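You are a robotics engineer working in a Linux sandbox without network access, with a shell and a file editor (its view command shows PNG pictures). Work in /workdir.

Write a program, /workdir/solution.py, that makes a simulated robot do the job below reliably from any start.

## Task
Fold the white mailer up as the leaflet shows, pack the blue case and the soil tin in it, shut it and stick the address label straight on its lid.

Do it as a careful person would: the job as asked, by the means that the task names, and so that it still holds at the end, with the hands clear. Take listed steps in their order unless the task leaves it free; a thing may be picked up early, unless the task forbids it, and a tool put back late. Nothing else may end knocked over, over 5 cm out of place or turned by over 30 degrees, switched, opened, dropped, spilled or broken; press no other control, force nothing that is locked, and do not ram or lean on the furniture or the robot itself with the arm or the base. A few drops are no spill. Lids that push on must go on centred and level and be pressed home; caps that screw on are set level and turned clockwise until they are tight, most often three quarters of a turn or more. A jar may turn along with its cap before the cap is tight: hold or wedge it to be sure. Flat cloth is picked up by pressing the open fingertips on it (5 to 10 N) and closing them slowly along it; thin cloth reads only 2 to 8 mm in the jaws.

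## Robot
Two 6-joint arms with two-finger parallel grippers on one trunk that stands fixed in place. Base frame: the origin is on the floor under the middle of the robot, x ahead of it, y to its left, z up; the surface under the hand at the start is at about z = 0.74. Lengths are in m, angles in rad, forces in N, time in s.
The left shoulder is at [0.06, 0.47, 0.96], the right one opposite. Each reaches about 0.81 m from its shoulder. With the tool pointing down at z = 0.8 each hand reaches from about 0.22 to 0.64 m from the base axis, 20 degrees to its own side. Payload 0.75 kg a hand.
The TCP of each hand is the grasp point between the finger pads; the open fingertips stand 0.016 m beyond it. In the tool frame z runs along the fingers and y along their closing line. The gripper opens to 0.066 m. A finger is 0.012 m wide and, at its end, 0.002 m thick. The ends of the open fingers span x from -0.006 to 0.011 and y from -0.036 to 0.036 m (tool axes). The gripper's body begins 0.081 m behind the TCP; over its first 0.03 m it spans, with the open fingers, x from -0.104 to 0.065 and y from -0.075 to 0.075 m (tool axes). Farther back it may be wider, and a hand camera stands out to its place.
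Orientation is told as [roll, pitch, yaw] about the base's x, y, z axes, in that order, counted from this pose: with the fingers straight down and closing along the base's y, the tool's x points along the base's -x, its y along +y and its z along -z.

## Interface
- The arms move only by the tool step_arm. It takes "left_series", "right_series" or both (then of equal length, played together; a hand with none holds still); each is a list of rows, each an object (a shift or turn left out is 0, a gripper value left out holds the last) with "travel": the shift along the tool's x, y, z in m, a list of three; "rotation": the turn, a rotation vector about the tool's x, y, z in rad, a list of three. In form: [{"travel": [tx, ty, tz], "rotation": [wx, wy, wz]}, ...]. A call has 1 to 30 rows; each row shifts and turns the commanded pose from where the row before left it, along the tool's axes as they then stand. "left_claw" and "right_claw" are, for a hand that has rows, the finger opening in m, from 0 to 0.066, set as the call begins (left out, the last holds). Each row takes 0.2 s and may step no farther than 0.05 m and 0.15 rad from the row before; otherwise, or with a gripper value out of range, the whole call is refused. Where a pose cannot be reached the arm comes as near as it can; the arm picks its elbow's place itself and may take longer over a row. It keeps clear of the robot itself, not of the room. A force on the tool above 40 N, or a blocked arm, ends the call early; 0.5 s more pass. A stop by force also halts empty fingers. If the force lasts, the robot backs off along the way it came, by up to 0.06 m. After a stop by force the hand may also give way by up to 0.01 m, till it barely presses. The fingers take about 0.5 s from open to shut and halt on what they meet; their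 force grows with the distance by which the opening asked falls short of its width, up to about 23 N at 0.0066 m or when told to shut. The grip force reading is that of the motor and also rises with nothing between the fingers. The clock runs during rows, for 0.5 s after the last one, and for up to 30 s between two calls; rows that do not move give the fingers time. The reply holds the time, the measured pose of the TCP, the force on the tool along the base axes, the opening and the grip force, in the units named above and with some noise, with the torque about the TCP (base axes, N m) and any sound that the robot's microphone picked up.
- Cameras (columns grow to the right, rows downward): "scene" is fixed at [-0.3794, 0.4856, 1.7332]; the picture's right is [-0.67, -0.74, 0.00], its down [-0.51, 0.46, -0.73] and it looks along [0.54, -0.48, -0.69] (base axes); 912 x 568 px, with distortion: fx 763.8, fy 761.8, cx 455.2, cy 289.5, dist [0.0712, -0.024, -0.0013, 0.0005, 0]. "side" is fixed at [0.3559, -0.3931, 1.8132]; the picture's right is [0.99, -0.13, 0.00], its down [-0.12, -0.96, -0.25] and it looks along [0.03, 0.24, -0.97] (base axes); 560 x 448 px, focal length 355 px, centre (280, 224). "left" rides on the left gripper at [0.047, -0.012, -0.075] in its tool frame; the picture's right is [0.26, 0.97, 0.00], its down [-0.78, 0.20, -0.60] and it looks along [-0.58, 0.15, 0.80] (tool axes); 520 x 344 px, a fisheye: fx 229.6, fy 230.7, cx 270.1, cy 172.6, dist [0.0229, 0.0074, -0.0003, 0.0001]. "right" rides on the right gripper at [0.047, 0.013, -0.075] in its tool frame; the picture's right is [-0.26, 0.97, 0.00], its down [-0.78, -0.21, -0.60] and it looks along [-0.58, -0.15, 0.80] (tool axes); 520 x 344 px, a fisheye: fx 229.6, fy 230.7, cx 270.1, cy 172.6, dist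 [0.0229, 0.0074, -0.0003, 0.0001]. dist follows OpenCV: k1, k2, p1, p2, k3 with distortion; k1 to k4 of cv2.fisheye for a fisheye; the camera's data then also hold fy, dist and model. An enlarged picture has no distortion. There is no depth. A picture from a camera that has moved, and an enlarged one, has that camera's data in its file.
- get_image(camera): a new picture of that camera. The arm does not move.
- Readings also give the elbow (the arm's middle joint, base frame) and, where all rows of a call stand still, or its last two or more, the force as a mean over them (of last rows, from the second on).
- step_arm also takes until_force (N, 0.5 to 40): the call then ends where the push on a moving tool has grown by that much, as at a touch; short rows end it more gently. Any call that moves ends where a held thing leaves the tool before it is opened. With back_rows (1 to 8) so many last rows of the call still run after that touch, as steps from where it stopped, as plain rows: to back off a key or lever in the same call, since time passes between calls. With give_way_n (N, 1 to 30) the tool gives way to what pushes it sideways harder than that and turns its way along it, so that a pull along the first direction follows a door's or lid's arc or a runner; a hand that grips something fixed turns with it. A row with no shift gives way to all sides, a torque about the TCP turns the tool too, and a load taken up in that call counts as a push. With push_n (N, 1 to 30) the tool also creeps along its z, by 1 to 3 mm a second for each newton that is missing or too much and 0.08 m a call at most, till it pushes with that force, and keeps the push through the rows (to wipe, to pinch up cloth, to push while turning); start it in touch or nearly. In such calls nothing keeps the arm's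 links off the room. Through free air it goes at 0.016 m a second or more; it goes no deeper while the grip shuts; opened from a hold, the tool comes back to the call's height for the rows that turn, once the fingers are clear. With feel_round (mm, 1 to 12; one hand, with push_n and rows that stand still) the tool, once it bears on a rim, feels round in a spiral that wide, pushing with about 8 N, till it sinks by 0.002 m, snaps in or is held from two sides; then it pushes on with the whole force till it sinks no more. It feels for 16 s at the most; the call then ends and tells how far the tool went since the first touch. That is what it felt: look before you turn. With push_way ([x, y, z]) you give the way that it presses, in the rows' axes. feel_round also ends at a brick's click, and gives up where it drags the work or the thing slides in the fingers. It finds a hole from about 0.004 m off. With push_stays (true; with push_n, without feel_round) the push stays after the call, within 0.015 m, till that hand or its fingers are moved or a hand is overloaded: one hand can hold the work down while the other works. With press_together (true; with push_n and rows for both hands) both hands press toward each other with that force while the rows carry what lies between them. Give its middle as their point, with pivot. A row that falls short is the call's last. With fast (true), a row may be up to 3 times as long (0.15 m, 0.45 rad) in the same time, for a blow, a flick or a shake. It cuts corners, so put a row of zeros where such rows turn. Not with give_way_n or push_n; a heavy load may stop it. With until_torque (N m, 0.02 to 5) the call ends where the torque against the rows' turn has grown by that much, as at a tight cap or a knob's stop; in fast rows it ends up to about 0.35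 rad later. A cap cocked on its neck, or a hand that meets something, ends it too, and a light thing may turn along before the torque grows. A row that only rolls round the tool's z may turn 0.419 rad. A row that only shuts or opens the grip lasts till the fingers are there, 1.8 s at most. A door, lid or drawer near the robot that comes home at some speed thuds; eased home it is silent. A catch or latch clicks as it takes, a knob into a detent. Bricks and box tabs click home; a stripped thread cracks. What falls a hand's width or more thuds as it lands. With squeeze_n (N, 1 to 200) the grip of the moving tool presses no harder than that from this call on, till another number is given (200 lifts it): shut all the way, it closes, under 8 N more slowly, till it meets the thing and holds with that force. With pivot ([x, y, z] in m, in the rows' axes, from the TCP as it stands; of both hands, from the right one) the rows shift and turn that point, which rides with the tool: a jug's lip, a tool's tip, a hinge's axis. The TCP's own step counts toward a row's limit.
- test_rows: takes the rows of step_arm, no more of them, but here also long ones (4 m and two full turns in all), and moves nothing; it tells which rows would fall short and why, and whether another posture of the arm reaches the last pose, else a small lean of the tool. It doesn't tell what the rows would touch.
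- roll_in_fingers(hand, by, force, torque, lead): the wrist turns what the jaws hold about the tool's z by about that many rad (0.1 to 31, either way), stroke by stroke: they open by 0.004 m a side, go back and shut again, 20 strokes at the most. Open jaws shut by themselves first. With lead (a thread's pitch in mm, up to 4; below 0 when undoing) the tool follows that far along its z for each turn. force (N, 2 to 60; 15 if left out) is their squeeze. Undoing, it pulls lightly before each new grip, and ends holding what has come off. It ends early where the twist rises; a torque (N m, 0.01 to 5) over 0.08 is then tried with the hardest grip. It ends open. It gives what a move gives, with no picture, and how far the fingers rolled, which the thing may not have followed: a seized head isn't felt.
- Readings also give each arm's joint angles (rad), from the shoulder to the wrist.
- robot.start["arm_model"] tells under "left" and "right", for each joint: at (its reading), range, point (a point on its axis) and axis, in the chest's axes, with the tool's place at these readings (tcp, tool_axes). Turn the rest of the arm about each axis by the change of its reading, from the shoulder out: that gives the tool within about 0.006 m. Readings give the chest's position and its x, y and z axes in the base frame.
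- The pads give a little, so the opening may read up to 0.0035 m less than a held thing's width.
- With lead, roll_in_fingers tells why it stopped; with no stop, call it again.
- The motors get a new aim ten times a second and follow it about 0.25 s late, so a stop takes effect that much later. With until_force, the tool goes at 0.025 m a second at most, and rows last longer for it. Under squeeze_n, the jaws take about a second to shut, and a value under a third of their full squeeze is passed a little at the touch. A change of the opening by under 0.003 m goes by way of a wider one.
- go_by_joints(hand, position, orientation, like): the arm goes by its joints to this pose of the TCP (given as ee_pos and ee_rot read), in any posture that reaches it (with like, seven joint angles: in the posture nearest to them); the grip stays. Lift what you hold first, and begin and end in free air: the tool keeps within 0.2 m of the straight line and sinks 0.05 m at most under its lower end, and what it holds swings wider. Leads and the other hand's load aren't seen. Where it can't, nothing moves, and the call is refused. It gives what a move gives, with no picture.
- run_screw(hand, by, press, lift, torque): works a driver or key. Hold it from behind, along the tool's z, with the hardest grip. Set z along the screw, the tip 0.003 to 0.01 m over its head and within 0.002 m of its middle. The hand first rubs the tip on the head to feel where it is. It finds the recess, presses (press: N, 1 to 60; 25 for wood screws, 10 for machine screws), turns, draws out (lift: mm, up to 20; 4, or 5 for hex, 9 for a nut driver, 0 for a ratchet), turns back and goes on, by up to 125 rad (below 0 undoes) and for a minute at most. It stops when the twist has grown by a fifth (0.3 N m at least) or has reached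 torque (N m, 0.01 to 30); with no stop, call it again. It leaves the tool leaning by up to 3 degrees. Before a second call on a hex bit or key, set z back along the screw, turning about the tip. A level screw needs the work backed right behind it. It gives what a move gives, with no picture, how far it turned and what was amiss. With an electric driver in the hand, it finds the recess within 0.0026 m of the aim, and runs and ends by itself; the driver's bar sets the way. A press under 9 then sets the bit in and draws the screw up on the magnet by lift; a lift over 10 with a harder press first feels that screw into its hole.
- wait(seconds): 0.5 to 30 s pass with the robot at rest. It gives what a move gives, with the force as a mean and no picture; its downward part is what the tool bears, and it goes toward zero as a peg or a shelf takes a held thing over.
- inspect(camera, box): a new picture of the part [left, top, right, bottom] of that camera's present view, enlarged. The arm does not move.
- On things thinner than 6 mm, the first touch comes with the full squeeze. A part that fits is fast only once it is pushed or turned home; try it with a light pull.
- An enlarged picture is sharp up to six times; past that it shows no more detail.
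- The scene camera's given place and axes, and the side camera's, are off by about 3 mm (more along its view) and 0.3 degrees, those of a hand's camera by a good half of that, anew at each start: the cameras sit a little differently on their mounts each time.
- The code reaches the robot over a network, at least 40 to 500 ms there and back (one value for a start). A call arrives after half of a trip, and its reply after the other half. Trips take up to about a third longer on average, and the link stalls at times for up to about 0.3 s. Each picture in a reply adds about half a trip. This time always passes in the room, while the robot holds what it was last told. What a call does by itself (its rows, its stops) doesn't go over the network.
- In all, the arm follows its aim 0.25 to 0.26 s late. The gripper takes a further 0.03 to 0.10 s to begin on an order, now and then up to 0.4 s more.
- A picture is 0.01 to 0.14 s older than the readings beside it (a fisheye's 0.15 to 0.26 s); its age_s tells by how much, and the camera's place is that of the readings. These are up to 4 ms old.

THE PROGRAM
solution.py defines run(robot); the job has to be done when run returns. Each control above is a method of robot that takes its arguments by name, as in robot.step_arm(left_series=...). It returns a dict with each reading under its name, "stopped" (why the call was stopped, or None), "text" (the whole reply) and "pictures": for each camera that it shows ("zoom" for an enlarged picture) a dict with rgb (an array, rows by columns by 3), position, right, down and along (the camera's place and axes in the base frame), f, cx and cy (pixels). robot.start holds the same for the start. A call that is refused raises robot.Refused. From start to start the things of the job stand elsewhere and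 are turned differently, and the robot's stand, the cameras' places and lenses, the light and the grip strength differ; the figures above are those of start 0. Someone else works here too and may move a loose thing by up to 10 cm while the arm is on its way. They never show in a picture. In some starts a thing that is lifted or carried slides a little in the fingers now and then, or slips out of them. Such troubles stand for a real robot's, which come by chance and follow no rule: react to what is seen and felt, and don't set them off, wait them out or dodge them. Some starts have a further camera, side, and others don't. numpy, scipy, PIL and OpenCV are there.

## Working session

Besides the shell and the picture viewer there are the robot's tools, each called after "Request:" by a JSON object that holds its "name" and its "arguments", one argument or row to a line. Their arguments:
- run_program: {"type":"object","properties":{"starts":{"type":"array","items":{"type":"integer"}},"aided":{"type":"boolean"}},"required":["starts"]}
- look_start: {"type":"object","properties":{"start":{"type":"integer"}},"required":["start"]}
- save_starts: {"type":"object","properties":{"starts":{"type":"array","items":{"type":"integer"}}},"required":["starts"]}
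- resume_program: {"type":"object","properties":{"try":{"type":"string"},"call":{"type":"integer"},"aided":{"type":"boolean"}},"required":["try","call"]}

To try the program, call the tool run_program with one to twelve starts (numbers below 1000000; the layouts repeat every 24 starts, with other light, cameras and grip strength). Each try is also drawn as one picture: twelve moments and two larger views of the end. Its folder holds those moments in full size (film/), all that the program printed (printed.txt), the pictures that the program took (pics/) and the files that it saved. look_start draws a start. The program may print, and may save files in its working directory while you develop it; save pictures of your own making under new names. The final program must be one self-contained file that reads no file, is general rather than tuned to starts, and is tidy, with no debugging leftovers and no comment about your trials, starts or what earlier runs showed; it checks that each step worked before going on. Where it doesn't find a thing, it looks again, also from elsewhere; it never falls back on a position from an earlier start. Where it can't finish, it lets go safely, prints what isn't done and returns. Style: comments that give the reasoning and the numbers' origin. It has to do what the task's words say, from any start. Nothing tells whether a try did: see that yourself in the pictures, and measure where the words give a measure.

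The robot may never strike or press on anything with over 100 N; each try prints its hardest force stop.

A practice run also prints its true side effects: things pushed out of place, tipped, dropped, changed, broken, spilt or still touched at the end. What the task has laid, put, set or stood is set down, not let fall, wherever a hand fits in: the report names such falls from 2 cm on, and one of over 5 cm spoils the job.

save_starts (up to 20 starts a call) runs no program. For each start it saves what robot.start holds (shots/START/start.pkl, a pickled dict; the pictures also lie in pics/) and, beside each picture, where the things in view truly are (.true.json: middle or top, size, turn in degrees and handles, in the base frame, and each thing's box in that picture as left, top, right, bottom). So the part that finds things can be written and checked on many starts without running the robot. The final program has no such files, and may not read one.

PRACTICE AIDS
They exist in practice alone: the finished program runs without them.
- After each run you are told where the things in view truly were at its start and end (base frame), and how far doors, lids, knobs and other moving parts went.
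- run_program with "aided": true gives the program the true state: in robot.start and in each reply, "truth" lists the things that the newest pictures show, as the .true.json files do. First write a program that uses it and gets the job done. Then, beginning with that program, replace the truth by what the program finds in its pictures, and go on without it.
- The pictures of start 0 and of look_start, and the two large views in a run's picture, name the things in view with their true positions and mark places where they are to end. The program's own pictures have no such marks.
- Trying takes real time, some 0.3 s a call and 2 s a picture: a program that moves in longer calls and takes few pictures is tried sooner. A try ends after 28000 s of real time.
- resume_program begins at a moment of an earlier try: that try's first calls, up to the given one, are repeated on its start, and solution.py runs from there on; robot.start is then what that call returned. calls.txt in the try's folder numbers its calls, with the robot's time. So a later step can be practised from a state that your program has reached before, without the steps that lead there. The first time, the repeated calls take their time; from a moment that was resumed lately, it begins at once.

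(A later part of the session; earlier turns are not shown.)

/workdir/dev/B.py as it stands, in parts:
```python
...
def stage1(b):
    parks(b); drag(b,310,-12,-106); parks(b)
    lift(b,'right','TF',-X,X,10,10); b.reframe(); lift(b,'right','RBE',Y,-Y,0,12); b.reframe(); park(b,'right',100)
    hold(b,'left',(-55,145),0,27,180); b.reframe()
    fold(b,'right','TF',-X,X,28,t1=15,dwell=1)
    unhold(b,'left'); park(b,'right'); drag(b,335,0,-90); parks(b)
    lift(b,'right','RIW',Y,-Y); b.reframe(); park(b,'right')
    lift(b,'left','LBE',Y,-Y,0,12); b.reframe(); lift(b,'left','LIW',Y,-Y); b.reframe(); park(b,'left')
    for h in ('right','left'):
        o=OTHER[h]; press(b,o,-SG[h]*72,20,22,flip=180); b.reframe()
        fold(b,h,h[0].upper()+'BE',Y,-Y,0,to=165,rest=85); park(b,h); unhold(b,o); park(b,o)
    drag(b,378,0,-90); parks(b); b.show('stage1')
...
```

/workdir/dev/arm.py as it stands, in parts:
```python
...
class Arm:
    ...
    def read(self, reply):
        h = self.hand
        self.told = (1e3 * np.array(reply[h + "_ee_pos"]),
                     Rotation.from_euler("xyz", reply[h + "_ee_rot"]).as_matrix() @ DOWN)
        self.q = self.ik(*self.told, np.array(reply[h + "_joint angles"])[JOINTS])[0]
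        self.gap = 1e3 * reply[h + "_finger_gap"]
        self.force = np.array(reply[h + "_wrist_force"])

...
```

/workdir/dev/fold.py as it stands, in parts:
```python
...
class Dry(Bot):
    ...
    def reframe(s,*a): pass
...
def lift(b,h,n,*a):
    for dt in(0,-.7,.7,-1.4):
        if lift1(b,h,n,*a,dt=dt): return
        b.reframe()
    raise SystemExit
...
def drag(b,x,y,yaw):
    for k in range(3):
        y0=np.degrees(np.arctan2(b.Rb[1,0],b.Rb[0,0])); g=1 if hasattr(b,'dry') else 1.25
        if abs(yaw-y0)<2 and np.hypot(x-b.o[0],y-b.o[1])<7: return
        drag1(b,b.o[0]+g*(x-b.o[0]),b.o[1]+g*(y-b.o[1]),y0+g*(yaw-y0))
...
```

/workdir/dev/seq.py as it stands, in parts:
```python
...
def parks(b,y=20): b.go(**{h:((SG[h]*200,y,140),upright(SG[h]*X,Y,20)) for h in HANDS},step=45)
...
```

Request:
{"name": "run_program", "arguments": {
  "starts": [14],
  "aided": true
}}

```text
start 14: the program ran to its end; ended at 61 s after 34 calls; force stops 0; side effects: none; picture: runs/044_start14/film.png
truly, at the start (base frame, m): white mailer middle [0.324, 0.005, 0.741], turned -89.0 degrees; blue case middle [0.468, -0.297, 0.757], turned 19.0 degrees; white mailer inside top [0.328, 0.005, 0.743], turned -89.0 degrees; soil tin middle [0.494, -0.37, 0.757], turned 19.0 degrees; address label middle [0.312, 0.359, 0.815], turned -76.0 degrees; white mailer left outer wall middle [0.322, 0.127, 0.741], turned to -0.0 degrees (shut 90.0, open 0.0); white mailer left back ear middle [0.409, 0.122, 0.741], turned to 0.0 degrees (shut 90.0, open 0.0); white mailer back wall middle [0.412, 0.006, 0.741], turned to -0.0 degrees (shut 90.0, open 0.0); white mailer left wall top middle [0.322, 0.16, 0.741], turned to 0.0 degrees (shut 90.0, open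 0.0); white mailer left front ear middle [0.235, 0.12, 0.741], turned to -0.0 degrees (shut 90.0, open 0.0); white mailer front wall middle [0.236, 0.003, 0.741], turned to 0.0 degrees (shut 90.0, open 0.0); white mailer left inner wall middle [0.321, 0.191, 0.741], turned to 0.0 degrees (shut 90.0, open 0.0); white mailer left lid wing middle [0.498, 0.111, 0.741], turned to 0.0 degrees (shut 90.0, open 0.0); white mailer lid middle [0.498, 0.007, 0.741], turned to -0.0 degrees (shut 90.0, open 0.0); white mailer right outer wall middle [0.325, -0.118, 0.741], turned to -0.0 degrees (shut 90.0, open 0.0); white mailer right back ear middle [0.412, -0.11, 0.741], turned to 0.0 degrees (shut 90.0, open 0.0)
truly, at the end (base frame, m): white mailer middle [0.32, -0.015, 0.742], turned -104.0 degrees; blue case middle [0.468, -0.297, 0.757], turned 19.0 degrees; white mailer inside top [0.323, -0.016, 0.743], turned -104.0 degrees; soil tin middle [0.494, -0.37, 0.757], turned 19.0 degrees; address label middle [0.312, 0.359, 0.815], turned -76.0 degrees; white mailer tuck flap middle [0.569, -0.078, 0.742], turned to 1.7 degrees (shut 90.0, open 0.0); white mailer lid middle [0.489, -0.057, 0.742], turned to -0.0 degrees (shut 90.0, open 0.0); white mailer right lid wing middle [0.465, -0.158, 0.742], turned to 0.2 degrees (shut 90.0, open 0.0); white mailer left inner wall middle [0.365, 0.166, 0.742], turned to -0.0 degrees (shut 90.0, open 0.0); white mailer left wall top middle [0.358, 0.136, 0.742], turned to 0.4 degrees (shut 90.0, open 0.0); white mailer left outer wall middle [0.35, 0.104, 0.742], turned to 0.0 degrees (shut 90.0, open 0.0); white mailer back wall middle [0.405, -0.036, 0.742], turned to -0.0 degrees (shut 90.0, open 0.0); white mailer left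 lid wing middle [0.515, 0.042, 0.742], turned to 0.2 degrees (shut 90.0, open 0.0); white mailer left back ear middle [0.432, 0.077, 0.742], turned to 0.2 degrees (shut 90.0, open 0.0); white mailer right back ear middle [0.375, -0.148, 0.742], turned to 0.1 degrees (shut 90.0, open 0.0); white mailer left front ear middle [0.264, 0.119, 0.742], turned to 0.0 degrees (shut 90.0, open 0.0)
truly, parts that move: white mailer left outer wall turns from 90 (shut) to 0 (open) degrees: -0 at the start, -0 to 0.1 on the way, 0 at the end; white mailer left back ear turns from 90 (shut) to 0 (open) degrees: 0 at the start, 0 to 0.2 on the way, 0.2 at the end; white mailer back wall turns from 90 (shut) to 0 (open) degrees: -0 at the start, -0 to -0 on the way, -0 at the end; white mailer left wall top turns from 90 (shut) to 0 (open) degrees: 0 at the start, 0 to 0.4 on the way, 0.4 at the end; white mailer left front ear turns from 90 (shut) to 0 (open) degrees: -0 at the start, -0 to -0 on the way, 0 at the end; white mailer front wall turns from 90 (shut) to 0 (open) degrees: 0 at the start, 0 to 0 on the way, 0 at the end; white mailer left inner wall turns from 90 (shut) to 0 (open) degrees: 0 at the start, 0 to 0 on the way, -0 at the end; white mailer left lid wing turns from 90 (shut) to 0 (open) degrees: 0 at the start, 0 to 0.2 on the way, 0.2 at the end
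4 t9.2 drag | l [-105  31  3] e[3 -1 0] F[-3 -4 5] g24.2 | r [151 -67  4] e[1 1 0] F[-3 4 4] g24.2 || box[18 -15  1]-105
11 t23.9 up TF g58.5 | r [52 221 -1] e[4 -3 -4] F[0 0 13] g39.5 || box[0 3 2]-105
18 t35.5 up TF g63.7 | r [49 216 -1] e[1 -8 -5] F[0 -2 13] g37.7 || box[0 3 2]-104
25 t46.6 up TF g56.4 | r [51 221  0] e[3 -2 -4] F[-2 2 12] g39.8 || box[0 2 2]-104 TF=1
32 t57.8 up TF g61.9 | r [49 217 -1] e[1 -6 -4] F[2 -3 10] g40.0 || box[0 3 2]-104 TF=2
```

```bash
cd /workdir
cd dev; python - <<'E'
s=open('B.py').read()
a=s.index("    parks(b); drag(b,310");b_=s.index("    lift(b,'right','RIW'")
s=s[:a]+"    parks(b); lift(b,'right','RBE',Y,-Y,0,12); b.reframe()\n"+s[b_:]
s=s.replace("TF=89,","")
open('B.py','w').write(s)
E
```

```text
(no output)
```

Request:
{"name": "run_program", "arguments": {
  "starts": [14],
  "aided": true
}}

```text
start 14: the program ran to its end; ended at 200 s after 109 calls; force stops 0; side effects: post box left back ear is still touched; picture: runs/045_start14/film.png
truly, at the start (base frame, m): white mailer middle [0.324, 0.005, 0.741], turned -89.0 degrees; blue case middle [0.468, -0.297, 0.757], turned 19.0 degrees; white mailer inside top [0.328, 0.005, 0.743], turned -89.0 degrees; soil tin middle [0.494, -0.37, 0.757], turned 19.0 degrees; address label middle [0.312, 0.359, 0.815], turned -76.0 degrees; white mailer left outer wall middle [0.322, 0.127, 0.741], turned to -0.0 degrees (shut 90.0, open 0.0); white mailer left back ear middle [0.409, 0.122, 0.741], turned to 0.0 degrees (shut 90.0, open 0.0); white mailer back wall middle [0.412, 0.006, 0.741], turned to -0.0 degrees (shut 90.0, open 0.0); white mailer left wall top middle [0.322, 0.16, 0.741], turned to 0.0 degrees (shut 90.0, open 0.0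); white mailer left front ear middle [0.235, 0.12, 0.741], turned to -0.0 degrees (shut 90.0, open 0.0); white mailer front wall middle [0.236, 0.003, 0.741], turned to 0.0 degrees (shut 90.0, open 0.0); white mailer left inner wall middle [0.321, 0.191, 0.741], turned to 0.0 degrees (shut 90.0, open 0.0); white mailer left lid wing middle [0.498, 0.111, 0.741], turned to 0.0 degrees (shut 90.0, open 0.0); white mailer lid middle [0.498, 0.007, 0.741], turned to -0.0 degrees (shut 90.0, open 0.0); white mailer right outer wall middle [0.325, -0.118, 0.741], turned to -0.0 degrees (shut 90.0, open 0.0); white mailer right back ear middle [0.412, -0.11, 0.741], turned to 0.0 degrees (shut 90.0, open 0.0)
truly, at the end (base frame, m): white mailer middle [0.393, -0.001, 0.746], turned -85.0 degrees; blue case middle [0.468, -0.297, 0.757], turned 19.0 degrees; white mailer inside top [0.397, 0.0, 0.748], turned -85.0 degrees; soil tin middle [0.494, -0.37, 0.757], turned 19.0 degrees; address label middle [0.312, 0.359, 0.815], turned -76.0 degrees; white mailer left back ear middle [0.424, 0.098, 0.774], turned to 79.9 degrees (shut 90.0, open 0.0); white mailer left outer wall middle [0.383, 0.121, 0.742], turned to 2.6 degrees (shut 90.0, open 0.0); white mailer right front ear middle [0.325, -0.121, 0.773], turned to 0.1 degrees (shut 90.0, open 0.0); white mailer left wall top middle [0.381, 0.154, 0.741], turned to 0.4 degrees (shut 90.0, open 0.0); white mailer left lid wing middle [0.464, 0.114, 0.856], turned to 0.1 degrees (shut 90.0, open 0.0); white mailer left inner wall middle [0.378, 0.185, 0.746], turned to 8.2 degrees (shut 90.0, open 0.0); white mailer right outer wall middle [0.403, -0.123, 0.753], turned to -0.0 degrees (shut 90.0, open 0.0); white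 mailer right wall top middle [0.405, -0.155, 0.754], turned to 0.5 degrees (shut 90.0, open 0.0); white mailer left front ear middle [0.306, 0.11, 0.761], turned to 0.4 degrees (shut 90.0, open 0.0); white mailer right inner wall middle [0.408, -0.186, 0.761], turned to 10.7 degrees (shut 90.0, open 0.0); white mailer back wall middle [0.457, 0.006, 0.775], turned to 79.5 degrees (shut 90.0, open 0.0)
truly, parts that move: white mailer left outer wall turns from 90 (shut) to 0 (open) degrees: -0 at the start, -0.2 to 2.6 on the way, 2.6 at the end; white mailer left back ear turns from 90 (shut) to 0 (open) degrees: 0 at the start, 0 to 167 on the way, 79.9 at the end; white mailer back wall turns from 90 (shut) to 0 (open) degrees: -0 at the start, -0 to 80.2 on the way, 79.5 at the end; white mailer left wall top turns from 90 (shut) to 0 (open) degrees: 0 at the start, 0 to 9.1 on the way, 0.4 at the end; white mailer left front ear turns from 90 (shut) to 0 (open) degrees: -0 at the start, -0 to 0.4 on the way, 0.4 at the end; white mailer front wall turns from 90 (shut) to 0 (open) degrees: 0 at the start, 0 to 83.8 on the way, 52.2 at the end; white mailer left inner wall turns from 90 (shut) to 0 (open) degrees: 0 at the start, 0 to 29.5 on the way, 8.2 at the end; white mailer left lid wing turns from 90 (shut) to 0 (open) degrees: 0 at the start, 0 to 0.1 on the way, 0.1 at the end
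 [36 15 6] e[1 -1 0] F[-1 2 14] g9.9 || box[0 2 1]-90 FW=53 RBE=87 RIW=11 LBE=85
72 t135.2 FW90 | l [-52 -31 57] e[-10 28  6] F[-3 -2 1] g49.7 | r [34 16 6] e[0 0 0] F[7 1 22] g9.9 || box[-1 4 1]-91 FW=84 RBE=87 LBE=85 RIW=11
73 t136.9 FW130 | l [-65  0 30] e[-23 27 -9] F[-2 -2 1] g23.7 | r [34 16 6] e[0 0 0] F[-2 6 15] g9.9 || box[-1 4 1]-91 RBE=87 LBE=85 FW=52 LIW=8
  !! hands 11 table 53
74 t139.3 FW168 | l [-62  6  2] e[-20 17 -9] F[-8 -2 19] g22.9 | r [35 16 6] e[0 0 0] F[-2 2 13] g9.9 || box[-1 4 1]-91 LBE=85 RBE=87 FW=52 LIW=8
75 t141.6 FW84 | l [-41 -65 50] e[1 0 -2] F[2 3 -1] g23.7 | r [35 16 6] e[0 0 0] F[0 -2 15] g9.9 || box[-1 4 1]-91 FW=52 RBE=87 RIW=11 LBE=85
76 t142.6 rest | l [-34 -66 84] e[2 -2 -3] F[3 1 -1] g23.7 | r [35 16 6] e[0 0 0] F[0 -2 16] g9.9 || box[-1 4 1]-91 FW=52 RBE=87 RIW=11 LBE=85
79 t148.7 swung | l [-54 -35 40] e[2 0 1] F[-3 -3 0] g0.0 || box[0 0 1]-91 FW=52 RBE=87 LBE=85 LIW=8
80 t150.7 ear | l [-113 -24  94] e[1 1 -1] F[0 1 -2] g0.0 | r [35 13 6] e[0 0 0] F[0 -2 15] g9.9 || box[0 0 1]-91 RBE=87 FW=52 LIW=8 LBE=85
89 t165.2 swung | r [55 -33 39] e[-1 2 -2] F[2 -2 1] g0.0 || box[0 0 1]-91 FW=52 LBE=85 RBE=87 RIW=11
90 t167.2 ear | l [-26  2  5] e[0 -3 -1] F[-6 -7 20] g9.9 | r [114 -22 93] e[0 3 -3] F[0 1 -2] g0.0 || box[0 0 1]-91 FW=52 LBE=85 RIW=11 RBE=87
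93 t171.6 stage2 | l [-169  -1 130] e[1 -1 0] F[1 3 -1] g9.9 | r [171 -21 128] e[1 -1 -2] F[-1 1 -1] g0.0 || box[1 0 1]-91 LIW=8 RIW=11 LBE=85 RBE=87 FW=52
102 t189.1 gripped | l [-95 96 37] e[2 -1 -2] F[2 2 -2] g8.3 || box[-1 1 1]-91 LBE=85 FW=52 LIW=8
103 t190.6 crank | l [-99 90 42] e[-3 1 -5] F[2 8 -5] g2.3 | r [1 -24  6] e[-1 -2 0] F[-1 -4 15] g9.9 || box[-1 0 2]-90 LBE=79 FW=52 BW=7 LIW=8 RBE=87
104 t192.2 crank | l [-103  75  49] e[-6 4 -6] F[1 10 -5] g2.3 | r [0 -26  7] e[-2 -4 0] F[-1 -6 14] g9.9 || box[-3 -2 2]-89 tilt1 LBE=80 FW=52 BW=16 LIW=8 RBE=87
105 t194.6 crank | l [-99 43 52] e[-2 -1 -2] F[0 8 3] g3.4 | r [0 -27  6] e[-2 -5 0] F[4 -10 23] g10.1 || box[-3 -3 1]-88 LBE=84 FW=52 BW=49 LIW=8 RBE=87
106 t196.9 crank | l [-96 16 36] e[0 -6 -6] F[1 0 9] g3.9 | r [0 -27  6] e[-2 -4 0] F[3 -6 24] g10.1 || box[-3 -3 1]-88 LBE=85 FW=52 BW=80 LIW=8 RBE=87
107 t198.2 firm | l [-97 16 36] e[0 -6 -6] F[0 -2 4] g3.4 | r [0 -27  6] e[-2 -4 0] F[4 -4 24] g10.1 || box[-3 -3 1]-88 LBE=84 FW=52 BW=80 LIW=8 RBE=87
108 t200.2 alone | l [-100  19  36] e[-3 -4 -6] F[0 -2 4] g2.6 | r [131 -44 75] e[-1 3 -4] F[-2 2 -1] g9.9 || box[0 4 6]-86 tilt3 LBE=80 LOW=3 LIW=8 RIW=11 BW=80
```

```bash
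cd /workdir; ls; ls dev; cat solution.py
```

```text
dev
pics
runs
shots
snap.png
solution.py
start0
B.py
L.py
__pycache__
arm.py
bot.py
fit0.py
fold.py
geo.py
kin0.py
klog.txt
lib0.py
opt.py
p.py
seq.py
util.py
from sys import path; path.insert(0,'/workdir/dev')
from B import *
def run(robot):
    b=start14(robot);b.reframe()
    stage1(b);stage2(b);b.snap(size=200);stage3(b);b.snap(size=200)
```

```bash
cd /workdir/dev; cat bot.py arm.py
```

```text
import sys; sys.path.insert(0,'/workdir/dev')
from arm import *
import pickle, time, cv2
from util import project
import geo,os
from scipy.spatial import cKDTree
np.set_printoptions(suppress=True,linewidth=200,precision=1)
STIFF=np.array([80,200,190,20,100,50.])
class Bot:
    def __init__(s,robot,state=None):
        s.r=robot; s.last=robot.start; s.calls=0
        if state:
            s.__dict__.update(state)
            for a in s.arm.values(): a.read(robot.start)
        else:
            s.arm={h:Arm(robot.start,h) for h in HANDS}
            s.cams={k:{a:b for a,b in v.items() if a!='rgb'} for k,v in robot.start['pictures'].items()}
            s.o=np.zeros(3); s.Rb=np.eye(3)
        s.pics=[]; s.st0=pickle.load(open('/workdir/shots/14/start.pkl','rb'))
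    def save(s,name):
        pickle.dump({k:v for k,v in s.__dict__.items() if k not in('r','pics','last','st0')},open(name+'.pkl','wb'))
    def frame(s,x,y,yaw): s.o=np.array([x,y,740.]); s.Rb=rz(yaw)
    def reframe(s,say=False):
        T={t['name']:t for t in s.last['truth']};m=T['white mailer'];P=[(0,0)];W=[m['centre'][:2]]
        for n,p in(('left outer wall',(-93,0)),('right outer wall',(93,0)),('front wall',(0,-59)),('back wall',(0,59))):
            if 'white mailer '+n in T: P.append(p);W.append(T['white mailer '+n]['pivot'][:2])
        P=np.array(P)@[1,1j];W=np.array(W)@[1e3,1e3j]
        e=((W-W.mean())*np.conj(P-P.mean())).sum()+4000*np.exp(1j*np.radians(m['yaw']));e/=abs(e);o=W.mean()-e*P.mean()
        s.frame(o.real,o.imag,np.degrees(np.angle(e)))
        if say: print(f'frame {o.real:.1f} {o.imag:.1f} {np.degrees(np.angle(e)):.1f}')
    def tip(s,h,pt=TIP,wanted=False):
        p,R=s.arm[h].wanted() if wanted else s.arm[h].pose()
        return s.Rb.T@(p+R@pt-s.o),s.Rb.T@R
    def line(s,h,keys,pt,step,rstep):
        p,R=s.tip(h,pt,True); out=[]
        for k in keys:
            q,Q=(k if isinstance(k,tuple) and len(k)==2 else (k,R)); q=np.array(q,float)
            w=rotvec(R.T@Q); n=max(1,int(np.ceil(max(np.linalg.norm(q-p)/step,np.linalg.norm(w)/rstep)-1e-6)))
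            out+=[(p+(q-p)*i/n,R@turn(w*i/n)) for i in range(1,n+1)]; p,R=q,Q
        return out
    def go(s,step=30,rstep=.11,hold=0,claw={},pt={},learn=False,kw={},push={},ramp=False,**t):
        for h,a in s.arm.items(): a.push0=getattr(a,'push',np.zeros(3)).copy() if ramp else None
        for h,F in push.items(): s.arm[h].push=s.Rb@np.array(F,float)
        paths={}
        for h,keys in t.items():
            if not isinstance(keys,list): keys=[keys]
            k=np.array(pt.get(h,TIP),float)
            paths[h]=[(s.o+s.Rb@(p-R@k),s.Rb@R) for p,R in s.line(h,keys,k,step,rstep)]
        n=max(len(v) for v in paths.values())
        Q={}
        for h,v in paths.items():
            a=s.arm[h]; q=a.goal+a.offset; L=[q]
            for p,R in v:
                q,miss=a.ik(p,R,q); L.append(q)
                if miss>1: print('MISS',h,round(miss),s.Rb.T@(p-s.o)); raise SystemExit
            L=np.array(L)-a.offset
            u=np.linspace(0,len(v),n+1)[1:]
            L=np.array([np.interp(u,np.arange(len(L)),L[:,j]) for j in range(6)]).T
            Q[h]=np.r_[L,[L[-1]]*hold] if hold else L
        s.check(Q,claw)
        s.play(Q,claw,learn,kw); s.save(f'c{s.calls}')
    def solve(s,h,p,R):
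        a=s.arm[h]; w=p-195*R[:,2]; d=w-a.point[0]; az=np.arctan2(d[1],d[0])
        q=np.array([a.at[0]+0,.3,1.2,0,1.3,0.]); keep=a.range.copy(); a.range=keep.copy(); a.range[5]=[-9,9]
        d0=a.point[4]-a.point[0]; q[0]=a.at[0]+(az-np.arctan2(d0[1],d0[0]))*a.axis[0][2]
        R1=a.fk(q)[1]; M=R1.T@R; q[5]=np.arctan2(M[1,0]-M[0,1],M[0,0]+M[1,1])*np.sign(a.axis[5]@a.axes[:,2])
        q,miss=a.ik(p,R,q); a.range=keep; q[5]=(q[5]+np.pi)%(2*np.pi)-np.pi
        if miss>1 or abs(q[5])>3.02: print('MISS fly',h,round(miss),np.degrees(q)); raise SystemExit
        return q-a.offset
    def fly(s,claw={},pt={},**t):
        G={h:s.solve(h,s.o+s.Rb@(np.array(p,float)-R@np.array(pt.get(h,TIP),float)),s.Rb@R) for h,(p,R) in t.items()}
        n=1
        for h,q in G.items():
            a=s.arm[h]; a.push=np.zeros(3); P=[a.fk(a.goal+(q-a.goal)*u) for u in np.linspace(0,1,9)]
            n=max(n,int(np.ceil(8*max(max(np.linalg.norm(A[0]-B[0])/42,np.linalg.norm(rotvec(A[1].T@B[1]))/.135) for A,B in zip(P,P[1:])))))
        Q={h:np.linspace(s.arm[h].goal,q,n+1)[1:] for h,q in G.items()}
        s.check(Q,claw); s.play(Q,claw); s.save(f'c{s.calls}')
    def check(s,Q,claw):
        n=len(next(iter(Q.values()))); hh=tb=1e3
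        for i in range(n):
            C={}
            for h,a in s.arm.items():
                C[h]=geo.cloud(*a.fk((Q[h][i] if h in Q else a.q)+a.offset),claw.get(h,a.claw))
                tb=min(tb,C[h][:sum(len(v) for v in geo.BODY.values()),2].min()-740)
            hh=min(hh,cKDTree(C['left']).query(C['right'],distance_upper_bound=30)[0].min())
        if hh<12 or tb<6: print(f'  !! hands {hh:.0f} table {tb:.0f}')
        if hh<5 or tb<0: raise SystemExit
    def play(s,Q,claw={},learn=False,kw={}):
        rows={};info={}
        for h,L in Q.items():
            a=s.arm[h]; at=a.q.copy(); lead=a.lead.copy(); aims=[]; way=np.zeros(6)
            F1=getattr(a,'push',np.zeros(3)); F0=getattr(a,'push0',None); F0=F1 if F0 is None else F0; a.push0=None
            for i,q in enumerate(L):
                F=F0+(F1-F0)*(i+1)/len(L); d=q-at; up=d>7e-4; dn=d<-7e-4
                lead=np.where(up,-a.lag_up,np.where(dn,-a.lag_down,lead))
                way=np.where(up,np.maximum(way,0)+d,np.where(dn,np.minimum(way,0)+d,way))
                at=np.where(up|dn,q,at); aims.append(a.fk(q+lead+a.fk(q,True)[2][:3].T@F/1e3/STIFF))
            rows[h]=aims; a.lead=lead; a.goal=L[-1].copy(); info[h]=way
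        # split rows that are too long
        cur={h:s.arm[h].aim for h in Q}; out={h:[] for h in Q}
        for i in range(len(next(iter(rows.values())))):
            m=1
            for h in Q:
                p,R=cur[h];q,T=rows[h][i]; m=max(m,int(np.ceil(max(np.linalg.norm(q-p)/49,np.linalg.norm(rotvec(R.T@T))/.148))))
            for h in Q:
                p,R=cur[h];q,T=rows[h][i]; w=rotvec(R.T@T)/m
                for k in range(m):
                    out[h].append({'travel':((R@turn(w*k)).T@(q-p)/m/1e3).tolist(),'rotation':w.tolist()})
                cur[h]=rows[h][i]
        n=len(next(iter(out.values())))
        for i in range(0,n,30):
            args=dict(kw)
            for h in Q:
                args[h+'_series']=out[h][i:i+30]
                if h in claw: args[h+'_claw']=claw[h]/1e3; s.arm[h].claw=claw[h]
            s.last=s.r.step_arm(**args); s.calls+=1
            for a in s.arm.values(): a.read(s.last)
            if s.last['stopped']:
                print('STOP',s.last['stopped'])
                for h in Q: a=s.arm[h]; a.aim=a.told; a.goal=a.q.copy(); a.lead[:]=0
                if 'held thing' in s.last['stopped']:
                    import re; k=int(re.search(r'row (\d+)',s.last['stopped'])[1])+i
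                    k=min(int(k*len(next(iter(Q.values())))/n),len(next(iter(Q.values())))-1)
                    return s.play({h:L[k:] for h,L in Q.items()},claw,learn,kw)
                if 'until_force' not in kw: s.show('stopped'); raise SystemExit
                return
            for l in s.last['text'].split('\n'):
                if not l.startswith(('t:','left_','right_','chest','left joints','right joints')): print('   >>',l)
                if 'out of reach' in l: s.show('short'); raise SystemExit
        for h in Q:
            a=s.arm[h]; a.aim=cur[h]
            if learn:
                e=a.q-(a.goal+a.lead); w=info[h]
                a.lag_up=np.where(w>.01,.5*a.lag_up+.5*e,a.lag_up); a.lag_down=np.where(w<-.01,.5*a.lag_down+.5*e,a.lag_down)
    def show(s,tag='',hs=HANDS,pt={}):
        o=f'{s.calls} t{s.last["t"]} {tag}'
        for h in hs:
            k=np.array(pt.get(h,TIP),float);p=s.tip(h,k)[0]
            o+=f' | {h[0]} {p.round().astype(int)} e{(p-s.tip(h,k,True)[0]).round().astype(int)} F{(s.Rb.T@s.arm[h].force).round().astype(int)} g{s.arm[h].gap:.1f}'
        print((o+' ||'+s.truth()).replace('  ',' ').replace('[ ','['))
    def truth(s):
        o=''
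        for t in s.last.get('truth',[]):
            n=t['name']
            if n=='white mailer':
                o+=f' box{(s.Rb.T@(1e3*np.array(t["centre"])-s.o)).round().astype(int)}{t["yaw"]:.0f}'+(f' tilt{t["tilt"]}' if t['tilt'] else '')
            elif 'now' in t and abs(t['now'])>.5: o+=' '+''.join(w[0] for w in n.split()[2:]).upper()+f'={t["now"]:.0f}'
        return o
    def snap(s,cam='scene',at=(0,30,40),size=260):
        if cam in HANDS:
            r=s.r.get_image(camera=cam); im=r['pictures'][cam]['rgb']
        else:
            c=s.cams[cam]; P=(s.o+s.Rb@np.array(at,float))/1e3; u=project(c,P); k=c['f']*size/1e3/np.linalg.norm(P-c['position'])
            r=s.r.inspect(camera=cam,box=[int(max(0,u[0]-k)),int(max(0,u[1]-k*.62)),int(u[0]+k),int(u[1]+k*.62)]); im=r['pictures']['zoom']['rgb']
        s.calls+=1; s.add(im); s.save(f'c{s.calls}')
    def add(s,im):
        im=cv2.resize(im,(512,322),interpolation=cv2.INTER_AREA).copy(); cv2.putText(im,str(s.calls),(3,14),0,.5,(255,255,0)); s.pics.append(im)
        P=s.pics+[np.zeros_like(im)]*(-len(s.pics)%3)
        cv2.imwrite('/workdir/snap.png',np.vstack([np.hstack(P[i:i+3]) for i in range(0,len(P),3)])[...,::-1])
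def start14(robot):
    b=Bot(robot); b.frame(324,5,-89.2)
    b.arm['left'].offset=np.radians([1.04,.9,-1.23,-3.68,1.57,-2.31]); b.arm['right'].offset=np.radians([-1.16,-.34,.47,3.25,-.28,.74])
    return b
def fing(sg,gap): return np.array([2.5,sg*(gap/2+1),16.])

def arc(c,u,r,a0,a1,n=None):
    n=n or int(abs(a1-a0)/12)+1
    return [np.array(c)+r*(np.cos(a)*np.array(u)+np.sin(a)*np.array([0,0,1])) for a in np.radians(np.linspace(a0,a1,n+1))[1:]]
def resume(robot,run,name):
    import glob
    if isinstance(name,int): name=f'c{name}'
    return Bot(robot,pickle.load(open(glob.glob(f'/workdir/runs/{run}_*/{name}.pkl')[0],'rb')))
def handzoom(b,h,pt,half=45):
    c=b.cams[h]; a=b.arm[h]; p,R=Arm(b.st0,h).told
    u=project(c,(p+R@pt)/1e3)
    r=b.r.inspect(camera=h,box=[int(u[0]-half),int(u[1]-half),int(u[0]+half),int(u[1]+half)]); b.calls+=1
    b.add(r['pictures']['zoom']['rgb'][100:420])

def tool(z,y,big=None):
    """tool axes from finger direction z and (about) closing line y; big: side the big mount should be on"""
    z=np.array(z,float);z/=np.linalg.norm(z);y=np.array(y,float);y=y-z*(y@z);y/=np.linalg.norm(y);x=np.cross(y,z)
    if big is not None and x@big>0: x,y=-x,-y
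    return np.c_[x,y,z]
def dirv(az,tilt): return lean(az,tilt)[:,2]
def tipof(R,toward,gap): return fing(1 if R[:,1]@np.array(toward,float)>0 else -1,gap)
X,Y,Z=np.eye(3)
def ang(b,name):
    v=[t['now'] for t in b.last['truth'] if t['name']=='white mailer '+name]
    return v[0] if v else np.nan

def pinch(b,h,at,out,angle,big,release=True,shut=53,twist=0):
    out=np.array(out,float);ax=np.cross(out,Z);H=[h]
    R0=turn(-ax*np.radians(2.4))@tool(-Z,out,big)
    hi={h:tipof(R0,-out,66)};p=np.array(at,float)-out*62.5+(3.7 if h=='right' else 2.8)*Z
    b.go(**{h:[(p+40*Z,R0)]},claw={h:66},pt=hi,push={h:(0,0,0)})
    b.go(**{h:p+4*Z},pt=hi,step=12)
    b.go(**{h:p},pt=hi,step=2,push={h:(0,0,-11)},hold=1)
    hi={h:tipof(R0,-out,57)}
    b.go(**{h:p},pt=hi,step=2,claw={h:shut},hold=2)
    R1=turn(ax*np.radians(angle))@turn(out*np.radians(twist))@R0
    b.go(**{h:(p,R1)},pt=hi,rstep=.1); b.show('up',H,hi)
    if release: unpinch(b,h)
def unpinch(b,h):
    p,R=b.tip(h,TIP,True)
    b.go(**{h:p+3*Z},push={h:(0,0,0)},claw={h:min(66,b.arm[h].gap+8)},hold=1)
    b.go(**{h:p+3*Z-40*R[:,2]+10*Z},step=15)
def wall(th,r,off=0,x=0): return np.array([x,59,1.5])+rx(th)@[0,r,-off]
def both(b,h,out,tag):
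    g=b.arm[h].gap;R=b.tip(h)[1]
    print(b.calls,tag,'in',b.tip(h,tipof(R,-out,g))[0],'edge',b.tip(h,tipof(R,out,g))[0],'g',round(g,1),'F',b.arm[h].force[2],b.truth())
def eargrip(th,phi,beta,r=16,y=30,sg=1):
    """tip place and tool axes for a grip on the right back ear: wall angle th, ear angle phi, tool beta degrees up the wall"""
    W=rx(th);E=W@ry(-phi);b_=np.radians(beta)
    p=np.array([90,59,1.5])+E@[r,y,0]
    return p,tool(-E@[np.cos(b_),np.sin(b_),0],E@Z,big=sg*E@Y)
import numpy as np
from scipy.spatial.transform import Rotation

HANDS = ("left", "right")
DOWN = np.diag([-1.0, 1.0, -1.0])      # tool axes at roll = pitch = yaw = 0
JOINTS = [0, 1, 3, 4, 5, 6]            # the third reading belongs to no joint
TIP = np.array([2.5, 0.0, 16.0])       # middle of the fingertips in the tool frame, mm


def turn(w):
    """Rotation matrix of a rotation vector."""
    a = float(np.sqrt(w[0] * w[0] + w[1] * w[1] + w[2] * w[2]))
    if a < 1e-12:
        return np.eye(3)
    K = np.array([[0, -w[2], w[1]], [w[2], 0, -w[0]], [-w[1], w[0], 0]]) / a
    return np.eye(3) + np.sin(a) * K + (1 - np.cos(a)) * K @ K


def rotvec(R):
    return Rotation.from_matrix(R).as_rotvec()


def rx(deg): return turn([np.radians(deg), 0, 0])
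def ry(deg): return turn([0, np.radians(deg), 0])
def rz(deg): return turn([0, 0, np.radians(deg)])


def lean(az, tilt, spin=0.0):
    """Tool axes: fingers `tilt` degrees off straight down toward azimuth `az`."""
    return rz(az) @ ry(-tilt) @ DOWN @ rz(spin)


class Arm:
    """Kinematics of one arm in mm, with its joint offsets and its friction."""

    def __init__(self, start, hand):
        m = start["arm_model"][hand]
        chest = 1e3 * np.array(start["chest position"])
        self.hand = hand
        self.at = np.array(m["at"])[JOINTS]
        self.range = np.array(m["range"])[JOINTS]
        self.axis = np.array(m["axis"])[JOINTS]
        self.axis /= np.linalg.norm(self.axis, axis=1)[:, None]
        self.point = 1e3 * np.array(m["point"])[JOINTS] + chest
        self.tcp = 1e3 * np.array(m["tcp"]) + chest
        U, _, V = np.linalg.svd(np.array(m["tool_axes"]).T)
        self.axes = U @ V
        self.offset = np.zeros(6)
        self.lag_up = -np.array([6, 10, 7, 4, 3, 4]) * 1e-3
        self.lag_down = np.array([6, 11, 12, 4, 3, 4]) * 1e-3
        self.read(start)
        self.aim = self.told
        self.lead = np.zeros(6)
        self.goal = self.q.copy()
        self.claw = self.gap

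    def fk(self, q, jacobian=False):
        R, t, axes, points = np.eye(3), np.zeros(3), [], []
        for a, c, d in zip(self.axis, self.point, q - self.at):
            Q = turn(a * d)
            axes.append(R @ a)
            points.append(R @ c + t)
            t, R = t + R @ (c - Q @ c), R @ Q
        p, R = R @ self.tcp + t, R @ self.axes
        if not jacobian:
            return p, R
        axes = np.array(axes)
        return p, R, np.r_[np.cross(axes, p - np.array(points)).T, 200 * axes.T]

    def ik(self, p, R, q):
        """Joints near q for a pose, and by how many mm they miss it."""
        q = np.array(q, float)
        for _ in range(40):
            p1, R1, J = self.fk(q, True)
            e = np.r_[p - p1, 200 * rotvec(R @ R1.T)]
            if np.abs(e).max() < 0.01:
                break
            step = np.linalg.solve(J.T @ J + 4 * np.eye(6), J.T @ e)
            q += step * min(1.0, 0.3 / np.abs(step).max())
            q = np.clip(q, self.range[:, 0] + 0.01, self.range[:, 1] - 0.01)
        return q, float(np.linalg.norm(e))

    def read(self, reply):
        h = self.hand
        self.told = (1e3 * np.array(reply[h + "_ee_pos"]),
                     Rotation.from_euler("xyz", reply[h + "_ee_rot"]).as_matrix() @ DOWN)
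        self.q = self.ik(*self.told, np.array(reply[h + "_joint angles"])[JOINTS])[0]
        self.gap = 1e3 * reply[h + "_finger_gap"]
        self.force = np.array(reply[h + "_wrist_force"])

    def pose(self):
        return self.fk(self.q + self.offset)

    def wanted(self):
        return self.fk(self.goal + self.offset)
```

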